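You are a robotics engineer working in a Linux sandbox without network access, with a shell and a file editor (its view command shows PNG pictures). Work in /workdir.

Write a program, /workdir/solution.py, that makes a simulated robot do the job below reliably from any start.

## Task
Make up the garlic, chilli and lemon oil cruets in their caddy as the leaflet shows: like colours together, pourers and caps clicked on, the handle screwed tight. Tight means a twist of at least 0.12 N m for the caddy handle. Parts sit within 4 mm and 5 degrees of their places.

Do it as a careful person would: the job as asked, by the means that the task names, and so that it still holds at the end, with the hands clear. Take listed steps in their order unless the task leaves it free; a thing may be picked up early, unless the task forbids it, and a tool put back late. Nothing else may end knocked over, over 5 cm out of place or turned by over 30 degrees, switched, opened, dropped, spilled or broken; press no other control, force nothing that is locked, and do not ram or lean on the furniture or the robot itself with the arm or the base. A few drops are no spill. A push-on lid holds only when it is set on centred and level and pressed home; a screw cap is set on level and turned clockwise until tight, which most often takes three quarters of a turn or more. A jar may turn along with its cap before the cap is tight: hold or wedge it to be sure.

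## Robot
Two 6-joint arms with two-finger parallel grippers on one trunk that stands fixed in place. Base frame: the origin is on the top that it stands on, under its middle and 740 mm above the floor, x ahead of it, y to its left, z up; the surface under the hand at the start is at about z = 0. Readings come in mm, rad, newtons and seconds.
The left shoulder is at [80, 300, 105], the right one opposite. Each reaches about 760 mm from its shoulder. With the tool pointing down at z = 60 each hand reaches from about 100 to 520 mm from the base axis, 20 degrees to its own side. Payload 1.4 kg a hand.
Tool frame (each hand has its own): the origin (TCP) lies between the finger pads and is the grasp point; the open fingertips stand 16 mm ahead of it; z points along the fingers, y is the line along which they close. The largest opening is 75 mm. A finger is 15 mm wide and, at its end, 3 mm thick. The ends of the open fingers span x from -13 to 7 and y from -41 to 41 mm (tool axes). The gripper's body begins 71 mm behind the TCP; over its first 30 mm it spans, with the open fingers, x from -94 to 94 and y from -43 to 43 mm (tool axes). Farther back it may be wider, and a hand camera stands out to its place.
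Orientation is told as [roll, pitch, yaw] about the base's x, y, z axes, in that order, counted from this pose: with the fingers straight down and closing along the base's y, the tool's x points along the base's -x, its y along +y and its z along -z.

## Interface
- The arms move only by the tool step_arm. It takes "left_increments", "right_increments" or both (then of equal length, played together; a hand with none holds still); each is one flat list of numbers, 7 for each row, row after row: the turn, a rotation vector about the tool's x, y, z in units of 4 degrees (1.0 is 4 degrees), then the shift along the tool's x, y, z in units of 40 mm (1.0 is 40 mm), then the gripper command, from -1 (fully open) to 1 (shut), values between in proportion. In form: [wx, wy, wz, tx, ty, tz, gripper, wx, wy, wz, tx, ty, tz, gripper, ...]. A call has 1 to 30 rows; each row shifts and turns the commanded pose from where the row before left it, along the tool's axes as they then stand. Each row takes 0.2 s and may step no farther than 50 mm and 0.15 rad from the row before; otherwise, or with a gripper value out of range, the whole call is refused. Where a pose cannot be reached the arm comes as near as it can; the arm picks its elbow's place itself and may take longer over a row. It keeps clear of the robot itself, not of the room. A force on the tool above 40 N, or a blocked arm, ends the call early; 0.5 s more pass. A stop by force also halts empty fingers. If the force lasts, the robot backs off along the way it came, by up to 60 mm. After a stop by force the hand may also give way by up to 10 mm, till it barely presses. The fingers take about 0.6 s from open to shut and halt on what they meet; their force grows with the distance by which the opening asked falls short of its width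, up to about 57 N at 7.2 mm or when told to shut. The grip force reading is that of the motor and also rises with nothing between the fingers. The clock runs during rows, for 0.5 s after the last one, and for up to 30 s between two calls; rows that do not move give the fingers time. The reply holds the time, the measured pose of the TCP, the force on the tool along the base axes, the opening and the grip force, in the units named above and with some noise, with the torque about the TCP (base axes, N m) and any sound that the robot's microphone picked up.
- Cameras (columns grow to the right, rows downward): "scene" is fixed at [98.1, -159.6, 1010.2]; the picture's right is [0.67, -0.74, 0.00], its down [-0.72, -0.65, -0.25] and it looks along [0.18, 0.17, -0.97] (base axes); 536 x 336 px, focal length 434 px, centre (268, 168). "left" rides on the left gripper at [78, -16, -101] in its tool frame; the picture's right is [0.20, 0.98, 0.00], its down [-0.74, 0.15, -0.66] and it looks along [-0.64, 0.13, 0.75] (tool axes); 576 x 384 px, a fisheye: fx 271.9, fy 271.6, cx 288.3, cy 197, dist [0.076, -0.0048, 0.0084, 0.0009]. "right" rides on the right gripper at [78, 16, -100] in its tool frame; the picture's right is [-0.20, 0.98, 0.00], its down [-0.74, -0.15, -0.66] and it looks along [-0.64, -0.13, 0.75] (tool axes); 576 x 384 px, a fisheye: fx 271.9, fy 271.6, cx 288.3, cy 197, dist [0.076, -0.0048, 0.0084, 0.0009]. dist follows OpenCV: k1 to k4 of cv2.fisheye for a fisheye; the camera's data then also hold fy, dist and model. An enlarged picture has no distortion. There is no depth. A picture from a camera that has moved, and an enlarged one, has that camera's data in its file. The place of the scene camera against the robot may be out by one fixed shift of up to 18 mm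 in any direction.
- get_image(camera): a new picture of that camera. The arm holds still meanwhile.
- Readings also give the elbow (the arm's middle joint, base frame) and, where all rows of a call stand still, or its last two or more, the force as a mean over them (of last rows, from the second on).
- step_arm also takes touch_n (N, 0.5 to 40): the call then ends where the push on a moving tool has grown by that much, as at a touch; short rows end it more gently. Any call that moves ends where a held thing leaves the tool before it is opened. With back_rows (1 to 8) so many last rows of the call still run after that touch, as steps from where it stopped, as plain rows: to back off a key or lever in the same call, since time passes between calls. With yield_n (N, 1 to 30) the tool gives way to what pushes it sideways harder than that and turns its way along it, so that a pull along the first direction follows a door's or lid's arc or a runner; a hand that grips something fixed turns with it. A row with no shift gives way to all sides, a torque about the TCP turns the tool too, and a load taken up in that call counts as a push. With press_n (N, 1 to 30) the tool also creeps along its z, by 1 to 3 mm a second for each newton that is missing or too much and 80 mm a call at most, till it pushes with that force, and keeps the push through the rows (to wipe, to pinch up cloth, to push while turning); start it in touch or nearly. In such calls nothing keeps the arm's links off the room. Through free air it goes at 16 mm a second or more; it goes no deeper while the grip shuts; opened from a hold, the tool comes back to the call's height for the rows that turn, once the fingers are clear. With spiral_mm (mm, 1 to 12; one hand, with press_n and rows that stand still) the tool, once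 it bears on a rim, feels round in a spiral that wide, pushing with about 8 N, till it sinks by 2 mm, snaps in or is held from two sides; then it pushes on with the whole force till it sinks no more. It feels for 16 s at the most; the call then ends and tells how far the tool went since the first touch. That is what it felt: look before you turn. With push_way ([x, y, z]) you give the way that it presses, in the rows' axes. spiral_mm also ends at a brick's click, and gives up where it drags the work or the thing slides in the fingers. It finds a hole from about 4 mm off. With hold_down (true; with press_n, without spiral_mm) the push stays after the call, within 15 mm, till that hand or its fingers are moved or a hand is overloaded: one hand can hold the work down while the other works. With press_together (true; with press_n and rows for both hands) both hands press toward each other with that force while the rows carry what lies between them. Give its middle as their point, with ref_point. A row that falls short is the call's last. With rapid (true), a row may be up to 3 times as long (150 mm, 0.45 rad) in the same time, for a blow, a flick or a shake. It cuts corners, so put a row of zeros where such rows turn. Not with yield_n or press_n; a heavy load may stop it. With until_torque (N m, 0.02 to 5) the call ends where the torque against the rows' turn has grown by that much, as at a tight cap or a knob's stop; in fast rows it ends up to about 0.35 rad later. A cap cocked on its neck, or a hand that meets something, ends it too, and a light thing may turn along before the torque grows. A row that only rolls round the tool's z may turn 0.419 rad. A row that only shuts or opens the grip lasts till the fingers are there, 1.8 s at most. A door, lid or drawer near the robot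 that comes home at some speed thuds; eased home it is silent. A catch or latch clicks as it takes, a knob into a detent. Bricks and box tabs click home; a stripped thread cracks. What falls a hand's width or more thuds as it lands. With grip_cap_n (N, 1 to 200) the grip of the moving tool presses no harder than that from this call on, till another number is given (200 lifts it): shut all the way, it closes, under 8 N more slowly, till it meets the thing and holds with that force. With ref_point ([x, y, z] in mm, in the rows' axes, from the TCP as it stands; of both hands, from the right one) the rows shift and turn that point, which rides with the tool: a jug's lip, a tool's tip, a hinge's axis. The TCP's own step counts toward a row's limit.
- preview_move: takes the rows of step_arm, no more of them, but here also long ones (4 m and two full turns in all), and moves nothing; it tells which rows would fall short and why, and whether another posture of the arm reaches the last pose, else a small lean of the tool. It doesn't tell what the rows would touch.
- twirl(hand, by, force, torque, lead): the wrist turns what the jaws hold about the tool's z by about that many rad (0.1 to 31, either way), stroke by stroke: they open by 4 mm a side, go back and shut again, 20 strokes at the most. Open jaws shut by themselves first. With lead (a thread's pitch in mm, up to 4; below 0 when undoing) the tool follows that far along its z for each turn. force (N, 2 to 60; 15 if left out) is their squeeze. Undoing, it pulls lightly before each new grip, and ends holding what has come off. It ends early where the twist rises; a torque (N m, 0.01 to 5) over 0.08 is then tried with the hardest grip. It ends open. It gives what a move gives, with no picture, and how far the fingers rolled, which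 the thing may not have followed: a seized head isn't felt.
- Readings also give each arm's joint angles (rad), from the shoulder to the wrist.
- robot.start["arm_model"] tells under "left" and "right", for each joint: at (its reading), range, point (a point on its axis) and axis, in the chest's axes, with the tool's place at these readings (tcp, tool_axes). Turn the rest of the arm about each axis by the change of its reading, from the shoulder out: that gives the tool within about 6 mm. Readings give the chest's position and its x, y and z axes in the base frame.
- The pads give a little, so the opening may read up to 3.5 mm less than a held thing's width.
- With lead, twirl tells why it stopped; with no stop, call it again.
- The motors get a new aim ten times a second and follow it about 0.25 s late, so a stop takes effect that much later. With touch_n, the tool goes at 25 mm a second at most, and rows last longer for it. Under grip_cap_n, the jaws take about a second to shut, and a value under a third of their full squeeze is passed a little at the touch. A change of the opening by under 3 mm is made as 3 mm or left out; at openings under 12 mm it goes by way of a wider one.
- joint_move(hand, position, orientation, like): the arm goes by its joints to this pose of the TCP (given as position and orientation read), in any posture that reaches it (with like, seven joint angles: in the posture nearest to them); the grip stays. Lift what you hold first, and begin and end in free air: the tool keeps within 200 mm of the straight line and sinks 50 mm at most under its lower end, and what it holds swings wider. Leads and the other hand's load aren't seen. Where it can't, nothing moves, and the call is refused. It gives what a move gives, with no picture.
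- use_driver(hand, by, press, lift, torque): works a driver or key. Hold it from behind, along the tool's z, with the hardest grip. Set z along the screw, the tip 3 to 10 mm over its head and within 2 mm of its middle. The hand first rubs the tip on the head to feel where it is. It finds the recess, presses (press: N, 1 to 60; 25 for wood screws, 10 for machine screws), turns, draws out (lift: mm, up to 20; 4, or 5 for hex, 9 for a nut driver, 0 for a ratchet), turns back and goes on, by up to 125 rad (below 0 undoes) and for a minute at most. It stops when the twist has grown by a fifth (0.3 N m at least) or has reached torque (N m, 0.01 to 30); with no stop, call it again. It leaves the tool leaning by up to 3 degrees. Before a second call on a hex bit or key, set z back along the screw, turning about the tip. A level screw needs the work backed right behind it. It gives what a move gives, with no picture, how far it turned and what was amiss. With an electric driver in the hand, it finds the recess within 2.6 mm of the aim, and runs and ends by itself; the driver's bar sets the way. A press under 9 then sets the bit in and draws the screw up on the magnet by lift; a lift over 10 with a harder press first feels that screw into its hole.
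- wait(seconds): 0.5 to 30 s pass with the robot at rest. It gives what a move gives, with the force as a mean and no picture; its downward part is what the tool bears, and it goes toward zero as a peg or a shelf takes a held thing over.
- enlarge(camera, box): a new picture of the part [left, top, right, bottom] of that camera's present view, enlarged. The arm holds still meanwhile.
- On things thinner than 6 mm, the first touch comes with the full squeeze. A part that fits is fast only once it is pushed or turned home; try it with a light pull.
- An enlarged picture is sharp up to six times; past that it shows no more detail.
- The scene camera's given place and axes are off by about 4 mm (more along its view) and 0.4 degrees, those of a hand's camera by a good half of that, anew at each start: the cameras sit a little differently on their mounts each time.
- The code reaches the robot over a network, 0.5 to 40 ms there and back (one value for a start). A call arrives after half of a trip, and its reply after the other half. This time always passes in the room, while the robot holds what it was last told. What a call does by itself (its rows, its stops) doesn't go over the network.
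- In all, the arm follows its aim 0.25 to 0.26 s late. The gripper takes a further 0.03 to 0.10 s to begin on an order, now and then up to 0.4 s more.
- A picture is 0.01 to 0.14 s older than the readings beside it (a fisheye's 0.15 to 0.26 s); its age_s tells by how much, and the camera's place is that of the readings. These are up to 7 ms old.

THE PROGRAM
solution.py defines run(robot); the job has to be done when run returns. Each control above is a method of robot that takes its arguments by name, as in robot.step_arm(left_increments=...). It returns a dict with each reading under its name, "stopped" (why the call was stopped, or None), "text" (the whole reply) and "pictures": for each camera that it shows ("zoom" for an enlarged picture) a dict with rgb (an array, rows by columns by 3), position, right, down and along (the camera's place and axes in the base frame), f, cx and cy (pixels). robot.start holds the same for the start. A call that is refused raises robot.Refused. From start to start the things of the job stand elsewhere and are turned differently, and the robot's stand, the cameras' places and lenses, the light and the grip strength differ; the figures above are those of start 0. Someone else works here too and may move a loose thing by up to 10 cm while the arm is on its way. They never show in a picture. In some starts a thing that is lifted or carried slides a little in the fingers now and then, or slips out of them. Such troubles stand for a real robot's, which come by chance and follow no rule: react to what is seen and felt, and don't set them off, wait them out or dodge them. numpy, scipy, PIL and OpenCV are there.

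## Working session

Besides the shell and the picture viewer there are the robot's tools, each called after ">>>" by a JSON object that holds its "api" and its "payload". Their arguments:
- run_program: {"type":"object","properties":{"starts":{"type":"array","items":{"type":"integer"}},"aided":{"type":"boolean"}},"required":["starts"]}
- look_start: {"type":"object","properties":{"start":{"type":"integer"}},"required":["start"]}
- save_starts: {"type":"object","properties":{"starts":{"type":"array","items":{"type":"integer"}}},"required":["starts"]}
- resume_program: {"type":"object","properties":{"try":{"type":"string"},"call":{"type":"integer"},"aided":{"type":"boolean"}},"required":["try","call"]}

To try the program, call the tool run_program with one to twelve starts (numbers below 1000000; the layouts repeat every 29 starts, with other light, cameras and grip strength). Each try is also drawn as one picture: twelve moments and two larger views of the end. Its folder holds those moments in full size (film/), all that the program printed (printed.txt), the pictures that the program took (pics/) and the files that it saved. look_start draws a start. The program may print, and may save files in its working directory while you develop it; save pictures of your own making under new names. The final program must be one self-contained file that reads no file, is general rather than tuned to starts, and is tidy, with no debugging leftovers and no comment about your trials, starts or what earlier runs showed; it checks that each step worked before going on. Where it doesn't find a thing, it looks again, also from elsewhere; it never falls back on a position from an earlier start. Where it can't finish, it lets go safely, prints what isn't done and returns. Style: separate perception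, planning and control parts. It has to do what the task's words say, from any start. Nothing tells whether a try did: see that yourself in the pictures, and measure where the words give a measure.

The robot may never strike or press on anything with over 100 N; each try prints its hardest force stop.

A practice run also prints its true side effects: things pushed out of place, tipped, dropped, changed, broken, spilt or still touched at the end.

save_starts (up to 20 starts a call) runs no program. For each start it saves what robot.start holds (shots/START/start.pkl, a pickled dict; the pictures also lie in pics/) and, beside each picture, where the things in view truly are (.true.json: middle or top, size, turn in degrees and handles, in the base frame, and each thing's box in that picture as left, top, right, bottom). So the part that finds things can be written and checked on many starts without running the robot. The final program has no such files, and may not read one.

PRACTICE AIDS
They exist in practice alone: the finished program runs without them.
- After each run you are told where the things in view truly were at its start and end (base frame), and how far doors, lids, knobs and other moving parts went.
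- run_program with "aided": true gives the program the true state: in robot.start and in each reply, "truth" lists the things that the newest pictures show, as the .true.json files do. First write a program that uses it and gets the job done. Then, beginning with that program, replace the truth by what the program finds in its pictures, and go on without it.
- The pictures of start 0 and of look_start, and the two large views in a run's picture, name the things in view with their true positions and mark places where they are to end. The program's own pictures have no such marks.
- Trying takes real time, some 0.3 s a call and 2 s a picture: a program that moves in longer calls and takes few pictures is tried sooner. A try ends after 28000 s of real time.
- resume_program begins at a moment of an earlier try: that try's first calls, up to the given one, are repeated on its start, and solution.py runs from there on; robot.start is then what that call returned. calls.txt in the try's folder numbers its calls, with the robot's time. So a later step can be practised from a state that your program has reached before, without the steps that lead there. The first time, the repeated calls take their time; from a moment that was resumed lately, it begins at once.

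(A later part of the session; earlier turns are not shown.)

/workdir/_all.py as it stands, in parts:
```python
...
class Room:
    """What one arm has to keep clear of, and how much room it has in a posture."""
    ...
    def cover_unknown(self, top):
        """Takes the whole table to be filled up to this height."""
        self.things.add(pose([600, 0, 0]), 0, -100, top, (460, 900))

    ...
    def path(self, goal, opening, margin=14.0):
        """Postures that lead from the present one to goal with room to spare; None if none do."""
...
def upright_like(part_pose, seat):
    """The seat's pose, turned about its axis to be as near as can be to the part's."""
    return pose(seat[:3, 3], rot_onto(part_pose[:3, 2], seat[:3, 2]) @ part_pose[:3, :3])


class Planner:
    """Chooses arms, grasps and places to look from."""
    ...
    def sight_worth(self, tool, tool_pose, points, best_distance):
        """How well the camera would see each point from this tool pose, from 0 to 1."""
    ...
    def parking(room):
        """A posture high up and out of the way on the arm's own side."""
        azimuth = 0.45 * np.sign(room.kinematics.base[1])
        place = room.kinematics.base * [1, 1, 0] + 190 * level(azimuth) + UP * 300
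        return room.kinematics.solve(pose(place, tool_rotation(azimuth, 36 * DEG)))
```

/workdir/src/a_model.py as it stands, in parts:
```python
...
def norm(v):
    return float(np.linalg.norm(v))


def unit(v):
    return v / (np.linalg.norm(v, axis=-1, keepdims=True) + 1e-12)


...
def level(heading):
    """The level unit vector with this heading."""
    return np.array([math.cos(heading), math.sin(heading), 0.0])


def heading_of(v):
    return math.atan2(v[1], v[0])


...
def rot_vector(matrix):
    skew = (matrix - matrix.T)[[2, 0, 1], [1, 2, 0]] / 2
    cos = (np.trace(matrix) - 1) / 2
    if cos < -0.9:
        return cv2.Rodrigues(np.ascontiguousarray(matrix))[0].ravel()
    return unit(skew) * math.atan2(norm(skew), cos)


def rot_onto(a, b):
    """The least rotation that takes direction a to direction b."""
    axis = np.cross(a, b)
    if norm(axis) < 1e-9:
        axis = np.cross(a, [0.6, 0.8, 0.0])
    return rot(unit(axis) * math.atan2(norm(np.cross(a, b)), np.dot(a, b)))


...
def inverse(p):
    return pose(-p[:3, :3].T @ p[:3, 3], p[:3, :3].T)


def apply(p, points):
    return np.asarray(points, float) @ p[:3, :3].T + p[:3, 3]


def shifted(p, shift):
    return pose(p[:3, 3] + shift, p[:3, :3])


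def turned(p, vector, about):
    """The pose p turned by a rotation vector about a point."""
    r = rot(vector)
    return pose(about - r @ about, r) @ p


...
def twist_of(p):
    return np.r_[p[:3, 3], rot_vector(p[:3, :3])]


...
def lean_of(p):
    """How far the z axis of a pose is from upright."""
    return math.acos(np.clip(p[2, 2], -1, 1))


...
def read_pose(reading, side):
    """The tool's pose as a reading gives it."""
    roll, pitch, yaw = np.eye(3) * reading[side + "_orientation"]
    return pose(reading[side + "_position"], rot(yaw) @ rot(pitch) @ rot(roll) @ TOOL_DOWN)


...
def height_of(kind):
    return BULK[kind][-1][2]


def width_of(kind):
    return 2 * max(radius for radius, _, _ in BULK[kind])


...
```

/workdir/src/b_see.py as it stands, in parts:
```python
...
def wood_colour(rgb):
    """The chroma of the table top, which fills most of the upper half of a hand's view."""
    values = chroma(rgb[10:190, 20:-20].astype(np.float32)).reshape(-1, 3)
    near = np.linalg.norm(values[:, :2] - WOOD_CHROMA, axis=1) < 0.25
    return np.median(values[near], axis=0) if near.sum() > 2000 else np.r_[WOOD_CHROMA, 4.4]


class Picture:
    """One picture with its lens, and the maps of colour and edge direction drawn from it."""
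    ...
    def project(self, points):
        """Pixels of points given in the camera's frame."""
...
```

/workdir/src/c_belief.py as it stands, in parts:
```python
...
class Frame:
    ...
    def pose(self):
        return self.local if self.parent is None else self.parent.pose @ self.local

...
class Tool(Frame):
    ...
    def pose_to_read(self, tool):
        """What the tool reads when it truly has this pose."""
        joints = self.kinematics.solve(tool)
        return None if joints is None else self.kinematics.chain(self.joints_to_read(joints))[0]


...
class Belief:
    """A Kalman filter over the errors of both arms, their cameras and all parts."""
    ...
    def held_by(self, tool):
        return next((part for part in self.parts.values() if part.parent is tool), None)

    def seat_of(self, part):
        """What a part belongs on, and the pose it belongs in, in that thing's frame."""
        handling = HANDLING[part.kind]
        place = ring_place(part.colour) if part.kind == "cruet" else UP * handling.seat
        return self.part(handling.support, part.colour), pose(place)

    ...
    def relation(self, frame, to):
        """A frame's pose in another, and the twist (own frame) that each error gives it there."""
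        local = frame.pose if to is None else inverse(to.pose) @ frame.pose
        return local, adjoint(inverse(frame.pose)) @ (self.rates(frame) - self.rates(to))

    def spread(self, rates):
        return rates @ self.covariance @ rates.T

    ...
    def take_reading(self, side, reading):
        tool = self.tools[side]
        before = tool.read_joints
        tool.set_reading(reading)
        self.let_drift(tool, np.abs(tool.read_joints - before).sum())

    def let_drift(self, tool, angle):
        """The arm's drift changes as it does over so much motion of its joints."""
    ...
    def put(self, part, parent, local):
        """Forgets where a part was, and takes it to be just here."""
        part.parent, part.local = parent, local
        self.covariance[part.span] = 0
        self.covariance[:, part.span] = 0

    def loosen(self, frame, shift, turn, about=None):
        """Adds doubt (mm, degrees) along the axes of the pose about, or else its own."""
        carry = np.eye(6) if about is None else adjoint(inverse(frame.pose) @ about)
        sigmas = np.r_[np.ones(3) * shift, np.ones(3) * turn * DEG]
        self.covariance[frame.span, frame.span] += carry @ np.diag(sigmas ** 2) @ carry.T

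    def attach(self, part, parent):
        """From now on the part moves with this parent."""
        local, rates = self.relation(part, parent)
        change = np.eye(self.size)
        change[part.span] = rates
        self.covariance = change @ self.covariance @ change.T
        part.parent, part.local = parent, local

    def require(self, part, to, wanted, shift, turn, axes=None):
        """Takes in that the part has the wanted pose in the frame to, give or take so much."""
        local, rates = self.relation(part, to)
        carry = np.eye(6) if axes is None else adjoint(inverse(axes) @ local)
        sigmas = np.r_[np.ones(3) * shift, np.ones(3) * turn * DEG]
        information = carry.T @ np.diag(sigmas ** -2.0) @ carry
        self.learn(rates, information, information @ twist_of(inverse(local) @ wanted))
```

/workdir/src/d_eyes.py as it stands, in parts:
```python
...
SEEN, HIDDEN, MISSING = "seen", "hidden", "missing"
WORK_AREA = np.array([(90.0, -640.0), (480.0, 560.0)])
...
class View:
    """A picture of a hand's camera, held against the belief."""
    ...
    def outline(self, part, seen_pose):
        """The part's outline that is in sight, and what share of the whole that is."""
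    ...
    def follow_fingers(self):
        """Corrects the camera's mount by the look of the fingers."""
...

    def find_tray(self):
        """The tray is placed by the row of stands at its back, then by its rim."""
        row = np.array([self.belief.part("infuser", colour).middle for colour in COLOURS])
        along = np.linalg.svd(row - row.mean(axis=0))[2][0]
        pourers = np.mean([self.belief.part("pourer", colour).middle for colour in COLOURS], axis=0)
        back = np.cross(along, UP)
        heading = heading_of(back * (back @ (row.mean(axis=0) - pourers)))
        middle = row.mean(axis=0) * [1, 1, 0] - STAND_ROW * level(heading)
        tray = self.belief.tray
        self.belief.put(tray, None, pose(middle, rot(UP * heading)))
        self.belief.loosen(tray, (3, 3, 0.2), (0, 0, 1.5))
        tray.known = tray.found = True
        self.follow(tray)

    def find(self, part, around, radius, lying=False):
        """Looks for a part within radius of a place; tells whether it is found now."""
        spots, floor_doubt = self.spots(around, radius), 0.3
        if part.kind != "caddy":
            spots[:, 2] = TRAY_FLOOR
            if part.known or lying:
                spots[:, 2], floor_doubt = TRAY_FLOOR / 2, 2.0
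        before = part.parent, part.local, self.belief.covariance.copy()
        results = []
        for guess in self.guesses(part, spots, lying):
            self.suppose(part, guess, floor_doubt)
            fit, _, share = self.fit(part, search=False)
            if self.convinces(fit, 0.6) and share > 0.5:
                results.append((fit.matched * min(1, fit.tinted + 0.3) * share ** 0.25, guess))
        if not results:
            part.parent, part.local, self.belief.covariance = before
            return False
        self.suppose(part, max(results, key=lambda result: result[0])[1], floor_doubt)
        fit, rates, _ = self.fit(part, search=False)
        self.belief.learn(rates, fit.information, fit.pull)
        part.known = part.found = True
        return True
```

```bash
cd /workdir && cat > src/f_control.py <<'EOF'


# ======================================================================
# Control: moving the arms and taking pictures
# ======================================================================

class Setback(Exception):
    """A step did not go as planned; the job takes stock and tries anew."""


def eased(count):
    """Shares of a way, one for each row, that start and end gently."""
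    shares = np.arange(1, count + 1) / count
    return shares ** 2 * (3 - 2 * shares)


def between(a, b, share):
    turn = rot_vector(a[:3, :3].T @ b[:3, :3])
    return pose(a[:3, 3] + share * (b[:3, 3] - a[:3, 3]), a[:3, :3] @ rot(share * turn))


def steps_in(a, b, shift, turn):
    """How many steps of this shift and turn lie between two poses."""
    change = twist_of(inverse(a) @ b)
    return max(norm(change[:3]) / shift, norm(change[3:]) / turn)


class Arm:
    """One arm. Goals are true poses; the belief turns them into what the motors are told."""

    ROW_SHIFT, ROW_TURN = 42.0, 0.135

    def __init__(self, robot, belief, side):
        self.robot, self.belief, self.side = robot, belief, side
        self.tool = belief.tools[side]
        self.asked = MAX_OPENING
        self.wood = wood_colour(robot.start["pictures"][side]["rgb"])
        self.reply = robot.start

    def take(self, reply):
        self.reply = reply
        for side, tool in self.belief.tools.items():
            self.belief.take_reading(side, read_pose(reply, side))
            tool.opening = reply[side + "_width"]
        return reply

    def send(self, changes, still=1, **options):
        """Moves the tool by these changes of pose, a row for each; tells why it stopped, if so."""
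        grip = 1 - 2 * self.asked / MAX_OPENING
        twists = [twist_of(change) for change in changes] + [np.zeros(6)] * still
        rows = [[*twist[3:] / (4 * DEG), *twist[:3] / 40, grip] for twist in twists]
        for first in range(0, len(rows), 30):
            flat = [round(float(value), 5) for row in rows[first:first + 30] for value in row]
            reply = self.take(self.robot.step_arm(**{self.side + "_increments": flat}, **options))
            if reply["stopped"]:
                return reply["stopped"]
        return None

    def trace(self, readings, **options):
        """Moves the tool through these poses, as they would be read."""
        poses = [self.tool.reading, *readings]
        return self.send([inverse(a) @ b for a, b in zip(poses[:-1], poses[1:])], **options)

    def to_read(self, goal):
        reading = self.tool.pose_to_read(goal)
        if reading is None:
            raise Setback("a pose is out of reach")
        return reading

    def follow(self, route):
        """Goes through these true postures, straight in the joints from one to the next."""
        chain, readings = self.tool.kinematics.chain, []
        stops = [self.tool.read_joints, *map(self.tool.joints_to_read, route)]
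        for a, b in zip(stops[:-1], stops[1:]):
            coarse = [chain(a + share * (b - a))[0] for share in np.linspace(0, 1, 9)]
            steps = 8 * max(steps_in(p, q, self.ROW_SHIFT, self.ROW_TURN)
                            for p, q in zip(coarse[:-1], coarse[1:]))
            readings += [chain(a + share * (b - a))[0] for share in eased(int(1.5 * steps) + 2)]
        stopped = self.trace(readings)
        if stopped or steps_in(self.tool.reading, readings[-1], 15, 5 * DEG) > 1:
            raise Setback(f"the {self.side} arm did not get through: {stopped}")

    def slide(self, goal, step=20.0, **options):
        """Goes straight to a true pose; tells why it stopped, if so."""
        here, there = self.tool.reading, self.to_read(goal)
        count = int(1.5 * steps_in(here, there, step, step / 250)) + 1
        return self.trace([between(here, there, share) for share in eased(count)], **options)

    def miss(self, goal, point):
        """How far a point that rides with the tool is from where the goal puts it."""
        return apply(goal @ inverse(self.tool.pose), point) - point

    def settle(self, goal, point=None, within=0.35, tries=4):
        """Nudges the tool, against the joints' friction, till it stands at the goal."""
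        riding = np.zeros(3) if point is None else apply(inverse(self.tool.pose), point)
        for _ in range(tries):
            miss = self.miss(goal, apply(self.tool.pose, riding))
            if norm(miss * [1, 1, 0.5]) < within and steps_in(self.tool.pose, goal, 3, 0.7 * DEG) < 1:
                return
            stopped = self.slide(goal)
            if stopped:
                raise Setback(f"the {self.side} hand met something: {stopped}")

    def set_opening(self, opening):
        self.asked = float(np.clip(opening, 0, MAX_OPENING))
        self.send([], still=3)
        return self.tool.opening

    def press(self, force, rows=8):
        """Presses straight down with this force; tells what was heard."""
        down = [round(float(v), 4) for v in -self.tool.pose[2, :3]]
        self.send([], still=rows, press_n=force, push_way=down)
        return self.reply["text"]

    def look(self, focus=None):
        """A view from where the hand stands, enlarged around these points if they are few."""
        box = None if focus is None else self.box_around(focus)
        if box is None:
            reply = self.robot.get_image(camera=self.side)
        else:
            reply = self.robot.enlarge(camera=self.side, box=box)
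        picture = Picture(next(iter(reply["pictures"].values())), self.wood)
        self.belief.take_reading(self.side, picture.given_pose @ inverse(self.tool.given_mount))
        return View(self.belief, self.tool, picture)

    def box_around(self, points):
        lens = self.tool.lens
        uv = np.clip(lens.project(apply(inverse(self.tool.camera.pose), points)), 0, lens.size)
        low, high = uv.min(axis=0), uv.max(axis=0)
        side = max(110, (high - low).max() + 30)
        if side > 330:
            return None
        corner = np.clip((low + high - side) / 2, 0, lens.size - side).astype(int)
        return [int(v) for v in (*corner, *(corner + int(side)))]
EOF
cat > src/g_job.py <<'EOF'


# ======================================================================
# The job
# ======================================================================

class Unfinished(Exception):
    """The job cannot go on."""


def around(where, radius, heights):
    """Points that frame an upright stretch of a thing with this pose."""
    return apply(where, [radius * level(k * math.pi / 4) + UP * z for k in range(8) for z in heights])


class Job:
    ORDER = ("cruet", "infuser", "pourer", "cap", "handle")
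    NEIGHBOURS = {"caddy": (), "cruet": ("cruet", "handle"), "handle": ("cruet",),
                  "infuser": ("infuser", "pourer"), "pourer": ("infuser", "pourer"),
                  "cap": ("cap", "pourer")}

    def __init__(self, robot):
        self.robot, self.belief = robot, Belief(robot.start)
        self.planner = Planner(self.belief)
        self.arms = {side: Arm(robot, self.belief, side) for side in SIDES}
        self.parked = set()
        self.sightings = {part: 0 for part in self.belief.parts.values()}
        self.finger_looks = {side: 0 for side in SIDES}

    def parts_of(self, *kinds):
        return [part for kind in kinds for part in self.belief.parts.values() if part.kind == kind]

    # ---- getting about

    def room(self, side, without=()):
        room = Room(self.belief, side, without)
        if not self.belief.part("handle").found:
            room.cover_unknown(228)
        elif not all(part.found for part in self.parts_of("cruet", "infuser", "caddy")):
            room.cover_unknown(125)
        return room

    def travel(self, arm, joints, opening=None):
        """Takes the arm to a posture along a free path."""
        if opening is not None:
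            arm.asked = opening
        route = self.room(arm.side).path(joints, max(arm.asked, arm.tool.opening))
        if route is None:
            raise Setback(f"the {arm.side} arm has no free path")
        self.parked.discard(arm.side)
        arm.follow(route)

    def park(self, arm):
        if arm.side not in self.parked:
            self.travel(arm, self.planner.parking(self.room(arm.side)))
            self.parked.add(arm.side)

    def use(self, side):
        """The arm of this side, once the other one is out of the way."""
        self.park(self.arms[SIDES[side == "left"]])
        return self.arms[side]

    def rise(self, arm):
        """Lifts a hand straight up from where it starts, tilting it as far as the wrist needs."""
        room, start, route = self.room(arm.side), arm.tool.pose, []
        outward = level(heading_of(start[:3, 3] - room.kinematics.base))
        for height in (170, 215, 275):
            higher = shifted(start, UP * (height - start[2, 3]))
            for tilt in np.arange(0, 61, 3) * DEG:
                joints, margin = room.joints(
                    turned(higher, np.cross(outward, UP) * tilt, higher[:3, 3]))
                if margin > 4 * DEG:
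                    route.append(joints)
                    break
        arm.follow(route)

    # ---- looking

    def take_in(self, view, parts=None):
        """Follows the parts (or all) in a view, and gives the verdict on each."""
        verdicts = {}
        for part in parts or self.parts_of("caddy", "pourer", "cruet", "infuser", "cap", "handle", "tray"):
            if part.found:
                verdicts[part] = view.follow(part)
                self.sightings[part] += verdicts[part] == SEEN
        return verdicts

    def likely_place(self, part):
        if part.known:
            return part.middle * [1, 1, 0]
        near = [other.middle for other in self.parts_of(*self.NEIGHBOURS[part.kind]) if other.found]
        return np.mean(near, axis=0) * [1, 1, 0] if near else None

    def search(self, parts):
        """Looks from more and more places till each part has been seen twice."""
        x, y = np.meshgrid(*(np.arange(a, b, 40) for a, b in WORK_AREA.T))
        points = np.column_stack([x.ravel(), y.ravel(), np.full(x.size, 20.0)])
        unseen = {part: np.ones(len(points)) for part in parts}
        for _ in range(16):
            wanted = [part for part in parts if not part.found or self.sightings[part] < 2]
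            if not wanted:
                return
            goals, weights = [points], [np.zeros(len(points))]
            for part in wanted:
                if part.found:
                    goals.append(apply(part.pose, [0 * UP, UP * height_of(part.kind)]))
                    weights.append([0.5, 0.5])
                    continue
                place = self.likely_place(part)
                if place is None:
                    chance = np.exp(-0.5 * (((points - [300, 50, 20]) / [90, 300, 1]) ** 2).sum(axis=1))
                else:
                    chance = np.exp(-0.5 * (np.linalg.norm(points - place, axis=1) / 90) ** 2) + 0.01
                weights[0] += chance * unseen[part] / (chance @ unseen[part])
            view = self.look_out(np.vstack(goals), np.concatenate(weights))
            self.take_stock(view, wanted)
            worth = self.planner.sight_worth(view.tool, view.tool.pose, points, 400)
            for part in parts:
                unseen[part] *= 1 - 0.85 * worth
        lost = [part.name for part in parts if not part.found]
        if lost:
            raise Unfinished("not found: " + ", ".join(lost))

    def look_out(self, points, weights, distance=330):
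        """A view from where most of the weighted points are in sight."""
        rooms = [self.room(side) for side in SIDES]
        for room, joints in itertools.islice(self.planner.view(rooms, points, weights, distance), 12):
            try:
                arm = self.use(room.tool.side)
                self.travel(arm, joints)
            except Setback:
                continue
            view = arm.look()
            if self.finger_looks[arm.side] < 3 and self.belief.held_by(arm.tool) is None:
                self.finger_looks[arm.side] += view.follow_fingers()
            return view
        raise Unfinished("no place to look from")

    def take_stock(self, view, wanted):
        """Follows all that has been found, and looks for those of the wanted that have not."""
        for part, verdict in self.take_in(view).items():
            if verdict == MISSING and part in wanted and self.sightings[part] < 2:
                part.found = False
        for part in wanted:
            if not part.found and self.find(view, part):
                self.sightings[part] = 1

    def find(self, view, part):
        place = self.likely_place(part)
        place, radius = (np.zeros(3), 900) if place is None else (place, 330)
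        if part.kind == "handle" and radius > 330:
            return False
        may_lie = part.kind == "cap" or (part.known and part.kind != "caddy")
        return view.find(part, place, radius) or (may_lie and view.find(part, place, radius, True))

    def lose(self, part, why):
        """Notes that a part is no longer where it was believed to be."""
        if part.parent is not None:
            self.belief.attach(part, None)
        part.found = part.seated = False
        self.sightings[part] = 0
        raise Setback(f"the {part.name} {why}")

    def survey(self):
        for arm in self.arms.values():
            picture = Picture(self.robot.start["pictures"][arm.side], arm.wood)
            self.finger_looks[arm.side] += View(self.belief, arm.tool, picture).follow_fingers()
        for arm in self.arms.values():
            self.rise(arm)
        self.search(self.parts_of("caddy", "pourer", "cruet", "infuser", "cap", "handle"))
        self.belief.place_tray()
        for part in self.parts_of("infuser", "handle"):
            stand = self.belief.part(part.kind + " stand", part.colour)
            self.belief.put(stand, part, pose())
            self.belief.attach(stand, None)
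            stand.known = stand.found = True

    # ---- picking up

    def pick(self, part):
        plan = self.planner.pick(part)
        if plan is None:
            raise Unfinished(f"no way to take the {part.name}")
        arm = self.use(plan.side)
        joints, _ = self.room(plan.side).joints(shifted(part.pose @ plan.grasp, UP * plan.rise))
        self.travel(arm, joints, plan.opening)
        planned = part.middle
        for rise in (20, 0, None):
            focus = around(part.pose, width_of(part.kind) / 2 + 6, (0, height_of(part.kind)))
            verdict = self.take_in(arm.look(focus), [part, self.belief.tray])[part]
            if verdict != SEEN:
                self.lose(part, "is not where it was")
            if norm(part.middle - planned) > 14:
                raise Setback(f"the {part.name} has moved")
            goal = shifted(part.pose @ plan.grasp, UP * (rise or 0))
            if rise is not None:
                arm.settle(shifted(goal, UP * (arm.tool.pose[2, 3] - goal[2, 3])), within=2.0)
                stopped = arm.slide(goal, **({} if rise else {"touch_n": 12}))
                if stopped:
                    raise Setback(f"the hand met something by the {part.name}: {stopped}")
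            arm.settle(goal, within=2.0 if rise else 0.6)
        self.grip(arm, part)

    def grip(self, arm, part):
        width = HANDLING[part.kind].width
        opening = arm.set_opening(width - 9)
        if not -4.5 < opening - width < 1.5:
            arm.set_opening(max(opening, width) + 12)
            arm.slide(shifted(arm.tool.pose, UP * 40))
            raise Setback(f"the fingers did not close on the {part.name}")
        self.belief.grasp(part, arm.tool)
        arm.slide(shifted(arm.tool.pose, UP * 30))
        self.check_hold(arm, part)

    def check_hold(self, arm, part):
        if arm.tool.opening < HANDLING[part.kind].width - 6:
            self.lose(part, "slipped out of the fingers")

    # ---- putting in place

    def seat_pose(self, part):
        support, local = self.belief.seat_of(part)
        return support.pose @ local

    def goal_over_seat(self, part, rise):
        """The tool's pose that holds the part upright, so high above its seat."""
        seat = self.seat_pose(part) @ pose(UP * rise)
        return upright_like(part.pose, seat) @ inverse(part.local)

    def supports_of(self, part):
        """What the part will rest on, from the caddy up."""
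        support = self.belief.seat_of(part)[0]
        return [support] if support.kind == "caddy" else [*self.supports_of(support), support]

    def look_at_fit(self, arm, part):
        """Sees where the held part and its seat are."""
        handling, supports = HANDLING[part.kind], self.supports_of(part)
        radius = width_of(part.kind) / 2 + 6
        focus = np.vstack([around(part.pose, radius, (0, min(height_of(part.kind), 100))),
                           around(self.seat_pose(part), max(radius, 28), (-SIGHT_BELOW[part.kind], 0))])
        self.belief.loosen(part, (0.15, 0.02, 0.15), (0.05, 0.3, 0.05), arm.tool.pose)
        verdicts = self.take_in(arm.look(focus), [*supports, part])
        if verdicts[supports[-1]] != SEEN and SEEN not in [verdicts[s] for s in supports]:
            self.lose(self.belief.caddy, "is not where it was")
        if verdicts[part] != SEEN:
            raise Setback(f"the {part.name} is not seen in the fingers")

    def deliver(self, part):
        arm, handling = self.use(part.parent.side), HANDLING[part.kind]
        room = self.room(arm.side)
        placing = self.planner.placing(room, part, inverse(part.local), self.seat_pose(part), handling.depth)
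        if placing is None:
            raise Unfinished(f"no way to seat the {part.name}")
        joints, _ = room.joints(shifted(placing[1] @ inverse(part.local), UP * (handling.depth + 25)))
        self.travel(arm, joints)
        self.check_hold(arm, part)
        for gap in (12, 4, 4, 4):
            self.look_at_fit(arm, part)
            goal = self.goal_over_seat(part, handling.depth + gap)
            if gap == 4 and norm(arm.miss(goal, part.pose[:3, 3]) * [1, 1, 0.2]) < 0.5:
                break
            arm.settle(goal, part.pose[:3, 3], 0.8 if gap > 4 else 0.3)
        self.insert(arm, part)

    def insert(self, arm, part):
        handling = HANDLING[part.kind]
        stopped = arm.slide(self.goal_over_seat(part, -2), step=6, touch_n=10)
        if handling.push:
            arm.look()
            arm.press(handling.push)
        self.belief.let_drift(arm.tool, 0.5)
        self.belief.loosen(part, (1, 0.02, 1), (0.1, 1, 0.1), arm.tool.pose)
        self.look_at_fit(arm, part)
        self.release(arm, part)

    def release(self, arm, part):
        support, local = self.belief.seat_of(part)
        arm.set_opening(HANDLING[part.kind].width + 12)
        self.belief.put(part, support, upright_like(inverse(support.pose) @ part.pose, local))
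        self.belief.loosen(part, (0.6, 0.6, 3), (1, 1, 0))
        arm.slide(shifted(arm.tool.pose, UP * 25))
        focus = around(part.pose, 35, (-20, height_of(part.kind)))
        self.take_in(arm.look(focus), [*self.supports_of(part), part])
        part.seated = True

    def make_up(self, part):
        """Gets one part into its place, whatever state it is in."""
        for _ in range(8):
            try:
                lost = [p for p in (*self.supports_of(part), part) if not p.found]
                if lost:
                    self.search(lost)
                if not part.held:
                    self.pick(part)
                self.deliver(part)
                return
            except Setback as setback:
                print("Trying again:", setback)
        raise Unfinished(f"the {part.name} is not in its place")

    def run(self):
        self.survey()
        for kind in self.ORDER:
            for part in self.parts_of(kind):
                self.make_up(part)
        for arm in self.arms.values():
            self.park(arm)


SIGHT_BELOW = {"cruet": 0, "infuser": -10, "pourer": 65, "cap": 42, "handle": 0}


def run(robot):
    try:
        Job(robot).run()
    except Unfinished as why:
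        print("Not done:", why)
EOF
python3 - <<'EOF'
s=open('src/d_eyes.py').read()
i=s.index('    def find_tray');j=s.index('    def find(self')
s=s[:i]+s[j:]
open('src/d_eyes.py','w').write(s)
s=open('src/c_belief.py').read()
s+='''
    def grasp(self, part, tool):
        """The fingers have closed on the part: it lies midway between them and goes with them."""
        pinch = tool.pose @ pose(UP * 8)
        self.loosen(part, (0.3, 3, 0.3), (2, 0.7, 2), pinch)
        self.attach(part, tool)
        axis = part.local[:3, 2]
        nearest = part.local[:3, 3] + axis * (axis @ (UP * 8 - part.local[:3, 3]))
        squared = rot_vector(rot_onto(axis, unit(axis * [1, 0, 1])))
        wanted = shifted(turned(part.local, squared, nearest), nearest * [0, -1, 0])
        self.require(part, tool, wanted, (1e3, 0.25, 1e3), (0.7, 1e3, 0.7), pose(nearest))
        self.let_drift(tool, 0.3)

    def place_tray(self):
        """Places the pourers' tray by the row of stands at its back."""
        row = np.array([self.part("infuser", colour).middle for colour in COLOURS])
        pourers = np.mean([self.part("pourer", colour).middle for colour in COLOURS], axis=0)
        back = np.cross(np.linalg.svd(row - row.mean(axis=0))[2][0], UP)
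        heading = heading_of(back * (back @ (row.mean(axis=0) - pourers)))
        middle = row.mean(axis=0) * [1, 1, 0] - STAND_ROW * level(heading)
        anchor = self.part("infuser", RED)
        self.put(self.tray, anchor, inverse(anchor.pose) @ pose(middle, rot(UP * heading)))
        self.attach(self.tray, None)
        self.loosen(self.tray, (1.5, 1.5, 0), (0, 0, 0.7))
        self.tray.known = self.tray.found = True
'''
open('src/c_belief.py','w').write(s)
EOF
cat > src/z_debug.py <<'EOF'


# ---------------- debug (not in the final program)
import json, os, pickle, sys, time, traceback
cv2.setNumThreads(1)
np.set_printoptions(precision=2, suppress=True, linewidth=200)
CFG = json.load(open('/workdir/cfg.json'))
_LOG = open('log.txt', 'w'); _N = {'call': 0, 'pic': 0, 'view': None, 'rgb': None, 't': 0, 'truth': {}}
TN={'white cruet':'garlic oil cruet','red cruet':'chilli oil cruet','yellow cruet':'lemon oil cruet','white infuser':'garlic infuser','red infuser':'chilli infuser','yellow infuser':'lemon infuser','caddy':'cruet caddy','handle':'caddy handle','tray':'pourer tray',**{c+' pourer':c+' pourer' for c in('white','red','yellow')},**{c+' cap':c+' spout cap' for c in('white','red','yellow')}}
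def L(*a):
    _LOG.write(' '.join(str(x) for x in a) + '\n'); _LOG.flush()
_print = print
def print(*a):
    _print(*a); L('PRINT', *a)
os.makedirs('ov', exist_ok=True); _REC = open('rec.pkl', 'wb')
class Proxy:
    def __init__(s, r):
        s._r = r; s.start = r.start; s.Refused = r.Refused; pickle.dump(('start', None, r.start), _REC)
    def __getattr__(s, name):
        def call(**k):
            if name in ('get_image', 'enlarge'): _flush_view()
            rep = getattr(s._r, name)(**k); _N['call'] += 1
            pickle.dump((name, k, rep), _REC); _REC.flush()
            for t in rep.get('truth') or []:
                if isinstance(t, dict): _N['truth'][t['name']] = t
            if name in ('get_image', 'enlarge'):
                _N['pic'] += 1; _N['rgb'] = next(iter(rep['pictures'].values()))['rgb']
                L(f"#{_N['call']} PIC {_N['pic']}", k)
            elif 't' in rep:
                side = k.get('hand') or ('left' if 'left_increments' in k else 'right')
                o = {a: b for a, b in k.items() if 'increments' not in a and a != 'push_way'}
                extra = [l for l in rep['text'].split('\n') if not l.startswith(('t:', 'left_', 'right_', 'chest', 'truth'))]
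                L(f"#{_N['call']} {name[:4]} {side[0]} n={len(k.get(side + '_increments', [])) // 7} t={rep['t']} p={rep[side + '_position']} F={rep.get(side + '_mean force', rep[side + '_ft_force'])} M={rep[side + '_torque']} w={rep[side + '_width']}", o or '', rep['stopped'] or '', ' | '.join(extra)[:300])
            else: L(f"#{_N['call']} {name}", rep['text'][:500])
            return rep
        return call
def _flush_view():
    v = _N['view']
    if v is None or 'marks' not in v.__dict__: return
    k = 1.5; rgb = _N['rgb']
    im = cv2.resize(np.clip(rgb[..., ::-1] * min(2.5, 120 / np.mean(rgb[..., 1])), 0, 255).astype(np.uint8), None, fx=k, fy=k, interpolation=cv2.INTER_CUBIC)
    for uv, col in v.marks:
        for u in (uv + .5) * k: cv2.circle(im, tuple(int(x) for x in np.round(u * 4 - 2)), 3, col, -1, shift=2)
    cv2.imwrite(f"ov/{_N['pic']:03d}.jpg", im[::-1, ::-1], [1, 88]); _N['view'] = None
def _wrap(cls, name, before=None, after=None):
    f = getattr(cls, name)
    def g(*a, **k):
        if before: before(*a, **k)
        r = f(*a, **k)
        if after: after(r, *a, **k)
        return r
    setattr(cls, name, g)
_FITS = []
def _look(r, arm, *a, **k):
    _N['view'] = r; r.marks = []
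def _mark(v, part, col):
    sp = inverse(v.tool.camera.pose) @ part.pose; o, _ = v.outline(part, sp)
    if 'marks' in v.__dict__: v.marks.append((v.picture.project(apply(sp, o.points)), col))
def _fits():
    s = ' '.join('-(%.2f)' % sh if f is None else 'm%.2f t%.2f s%.0f v%.2f;' % (f.matched, f.tinted, f.surprise, sh) for f, _, sh in _FITS[-6:]); any_ = any(f is not None for f, _, _ in _FITS); _FITS.clear(); return s, any_
def _before_follow(v, part):
    _FITS.clear(); _N['was'] = inverse(v.tool.pose) @ part.pose
def _follow(r, v, part):
    s, any_ = _fits()
    if any_:
        _mark(v, part, (0, 255, 0) if r == SEEN else (255, 0, 255)); now = inverse(v.tool.pose) @ part.pose
        d = v.tool.pose[:3, :3] @ (apply(now, UP * height_of(part.kind) / 2) - apply(_N['was'], UP * height_of(part.kind) / 2))
        t = _N['truth'].get(TN.get(part.name))
        L('    ', part.name, r, s, 'd', d, 'at', part.middle.round(1), 'lean %.1f' % (lean_of(part.pose) / DEG), ('true', t['centre'], t['tilt']) if t else '')
def _find(r, v, part, *a):
    s, any_ = _fits()
    if r: _mark(v, part, (255, 255, 0))
    if any_: L('    FIND', part.name, a[2:], r, s, part.middle.round(1) if r else '')
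_wrap(Arm, 'look', after=_look)
_wrap(View, 'fit', after=lambda r, *a, **k: _FITS.append(r))
_wrap(View, 'follow', _before_follow, _follow)
_wrap(View, 'find', lambda *a: _FITS.clear(), _find)
def _rel(job, part):
    sup, loc = job.belief.seat_of(part); rel, H = job.belief.relation(part, sup)
    L('    REL', part.name, 'off', job.seat_pose(part)[:3, :3] @ (rel[:3, 3] - loc[:3, 3]), 'lean %.1f' % (lean_of(rel) / DEG), 'sig', np.sqrt(np.diag(job.belief.spread(H)))[:3])
_wrap(Job, 'look_at_fit', after=lambda r, job, arm, part: _rel(job, part))
_wrap(Job, 'release', after=lambda r, job, arm, part: _rel(job, part))
_wrap(Planner, 'pick', after=lambda r, pl, part: L('PLAN', part.name, r and (r.side, 'cost %.1f tilt %.0f open %.0f' % (r.cost, np.arccos(-r.grasp[2, 2]) / DEG, r.opening))))
for _n in ('search', 'pick', 'grip', 'deliver', 'insert', 'release', 'make_up'):
    _wrap(Job, _n, lambda job, *a, _n=_n, **k: L('==', _n, [getattr(x, 'name', '') for x in a], 'cpu %.0f' % time.process_time()))
if os.path.exists('/workdir/exp.py'): exec(open('/workdir/exp.py').read())
_run = run
def run(robot):
    try:
        _run(Proxy(robot))
    except Exception:
        print(traceback.format_exc()[-900:])
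    _flush_view()
    print('calls', _N['call'], 'pics', _N['pic'], 'cpu %.0f' % time.process_time())
EOF
cat > build.py <<'EOF'
import glob,sys
fs=sorted(glob.glob('/workdir/src/[a-y]_*.py' if 'final' in sys.argv else '/workdir/src/[a-z]_*.py'))
s=''.join(open(f).read() for f in fs);compile(s,'solution.py','exec');open('/workdir/solution.py','w').write(s)
EOF
echo '{}' > cfg.json
cat > exp.py <<'EOF'
Job.ORDER=("cruet","infuser")
EOF
python3 build.py
```

```text
(no output)
```

>>> {"api": "run_program", "payload": {"starts": [1], "aided": true}}

```text
start 1: the program ran to its end; ended at 167 s after 44 calls; force stops 0; side effects: none; picture: runs/010_start1/film.png
truly, at the start (base frame, mm): cruet caddy middle [251.0, 138.0, 15.0], turned -3.0 degrees; garlic oil cruet middle [258.0, 337.0, 62.0], turned -90.0 degrees; garlic infuser middle [390.0, -180.0, 54.0], turned -90.0 degrees; chilli oil cruet middle [370.0, 337.0, 62.0], turned -90.0 degrees; chilli infuser middle [390.0, -30.0, 54.0], turned -90.0 degrees; lemon oil cruet middle [280.0, 435.0, 62.0], turned -90.0 degrees; lemon infuser middle [390.0, -105.0, 54.0], turned -90.0 degrees; white pourer middle [312.0, -105.0, 33.0], turned -90.0 degrees; white spout cap middle [246.0, -35.0, 15.0], turned -90.0 degrees; red pourer middle [312.0, -183.0, 33.0], turned -90.0 degrees; red spout cap middle [246.0, -105.0, 15.0], turned -90.0 degrees; yellow pourer middle [312.0, -27.0, 33.0], turned -90.0 degrees; yellow spout cap middle [248.0, -149.0, 12.0], turned -61.0 degrees; caddy handle middle [385.0, 435.0, 114.0], turned -90.0 degrees; cruet tray middle [320.0, 385.0, 13.0], turned -90.0 degrees; pourer tray middle [320.0, -105.0, 13.0], turned -90.0 degrees
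truly, at the end (base frame, mm): cruet caddy middle [251.0, 138.0, 15.0], turned -3.0 degrees; garlic oil cruet middle [258.0, 337.0, 62.0], turned -90.0 degrees; garlic infuser middle [390.0, -180.0, 54.0], turned -90.0 degrees; chilli oil cruet middle [370.0, 337.0, 62.0], turned -90.0 degrees; chilli infuser middle [390.0, -30.0, 54.0], turned -90.0 degrees; lemon oil cruet middle [280.0, 435.0, 62.0], turned -90.0 degrees; lemon infuser middle [390.0, -105.0, 54.0], turned -90.0 degrees; white pourer middle [312.0, -105.0, 33.0], turned -90.0 degrees; white spout cap middle [246.0, -35.0, 15.0], turned -90.0 degrees; red pourer middle [312.0, -183.0, 33.0], turned -90.0 degrees; red spout cap middle [246.0, -105.0, 15.0], turned -90.0 degrees; yellow pourer middle [312.0, -27.0, 33.0], turned -90.0 degrees; yellow spout cap middle [248.0, -149.0, 12.0], turned -61.0 degrees; caddy handle middle [385.0, 435.0, 114.0], turned -90.0 degrees; cruet tray middle [320.0, 385.0, 13.0], turned -90.0 degrees; pourer tray middle [320.0, -105.0, 13.0], turned -90.0 degrees
Not done: not found: white cruet
calls 44 pics 16 cpu 73
```

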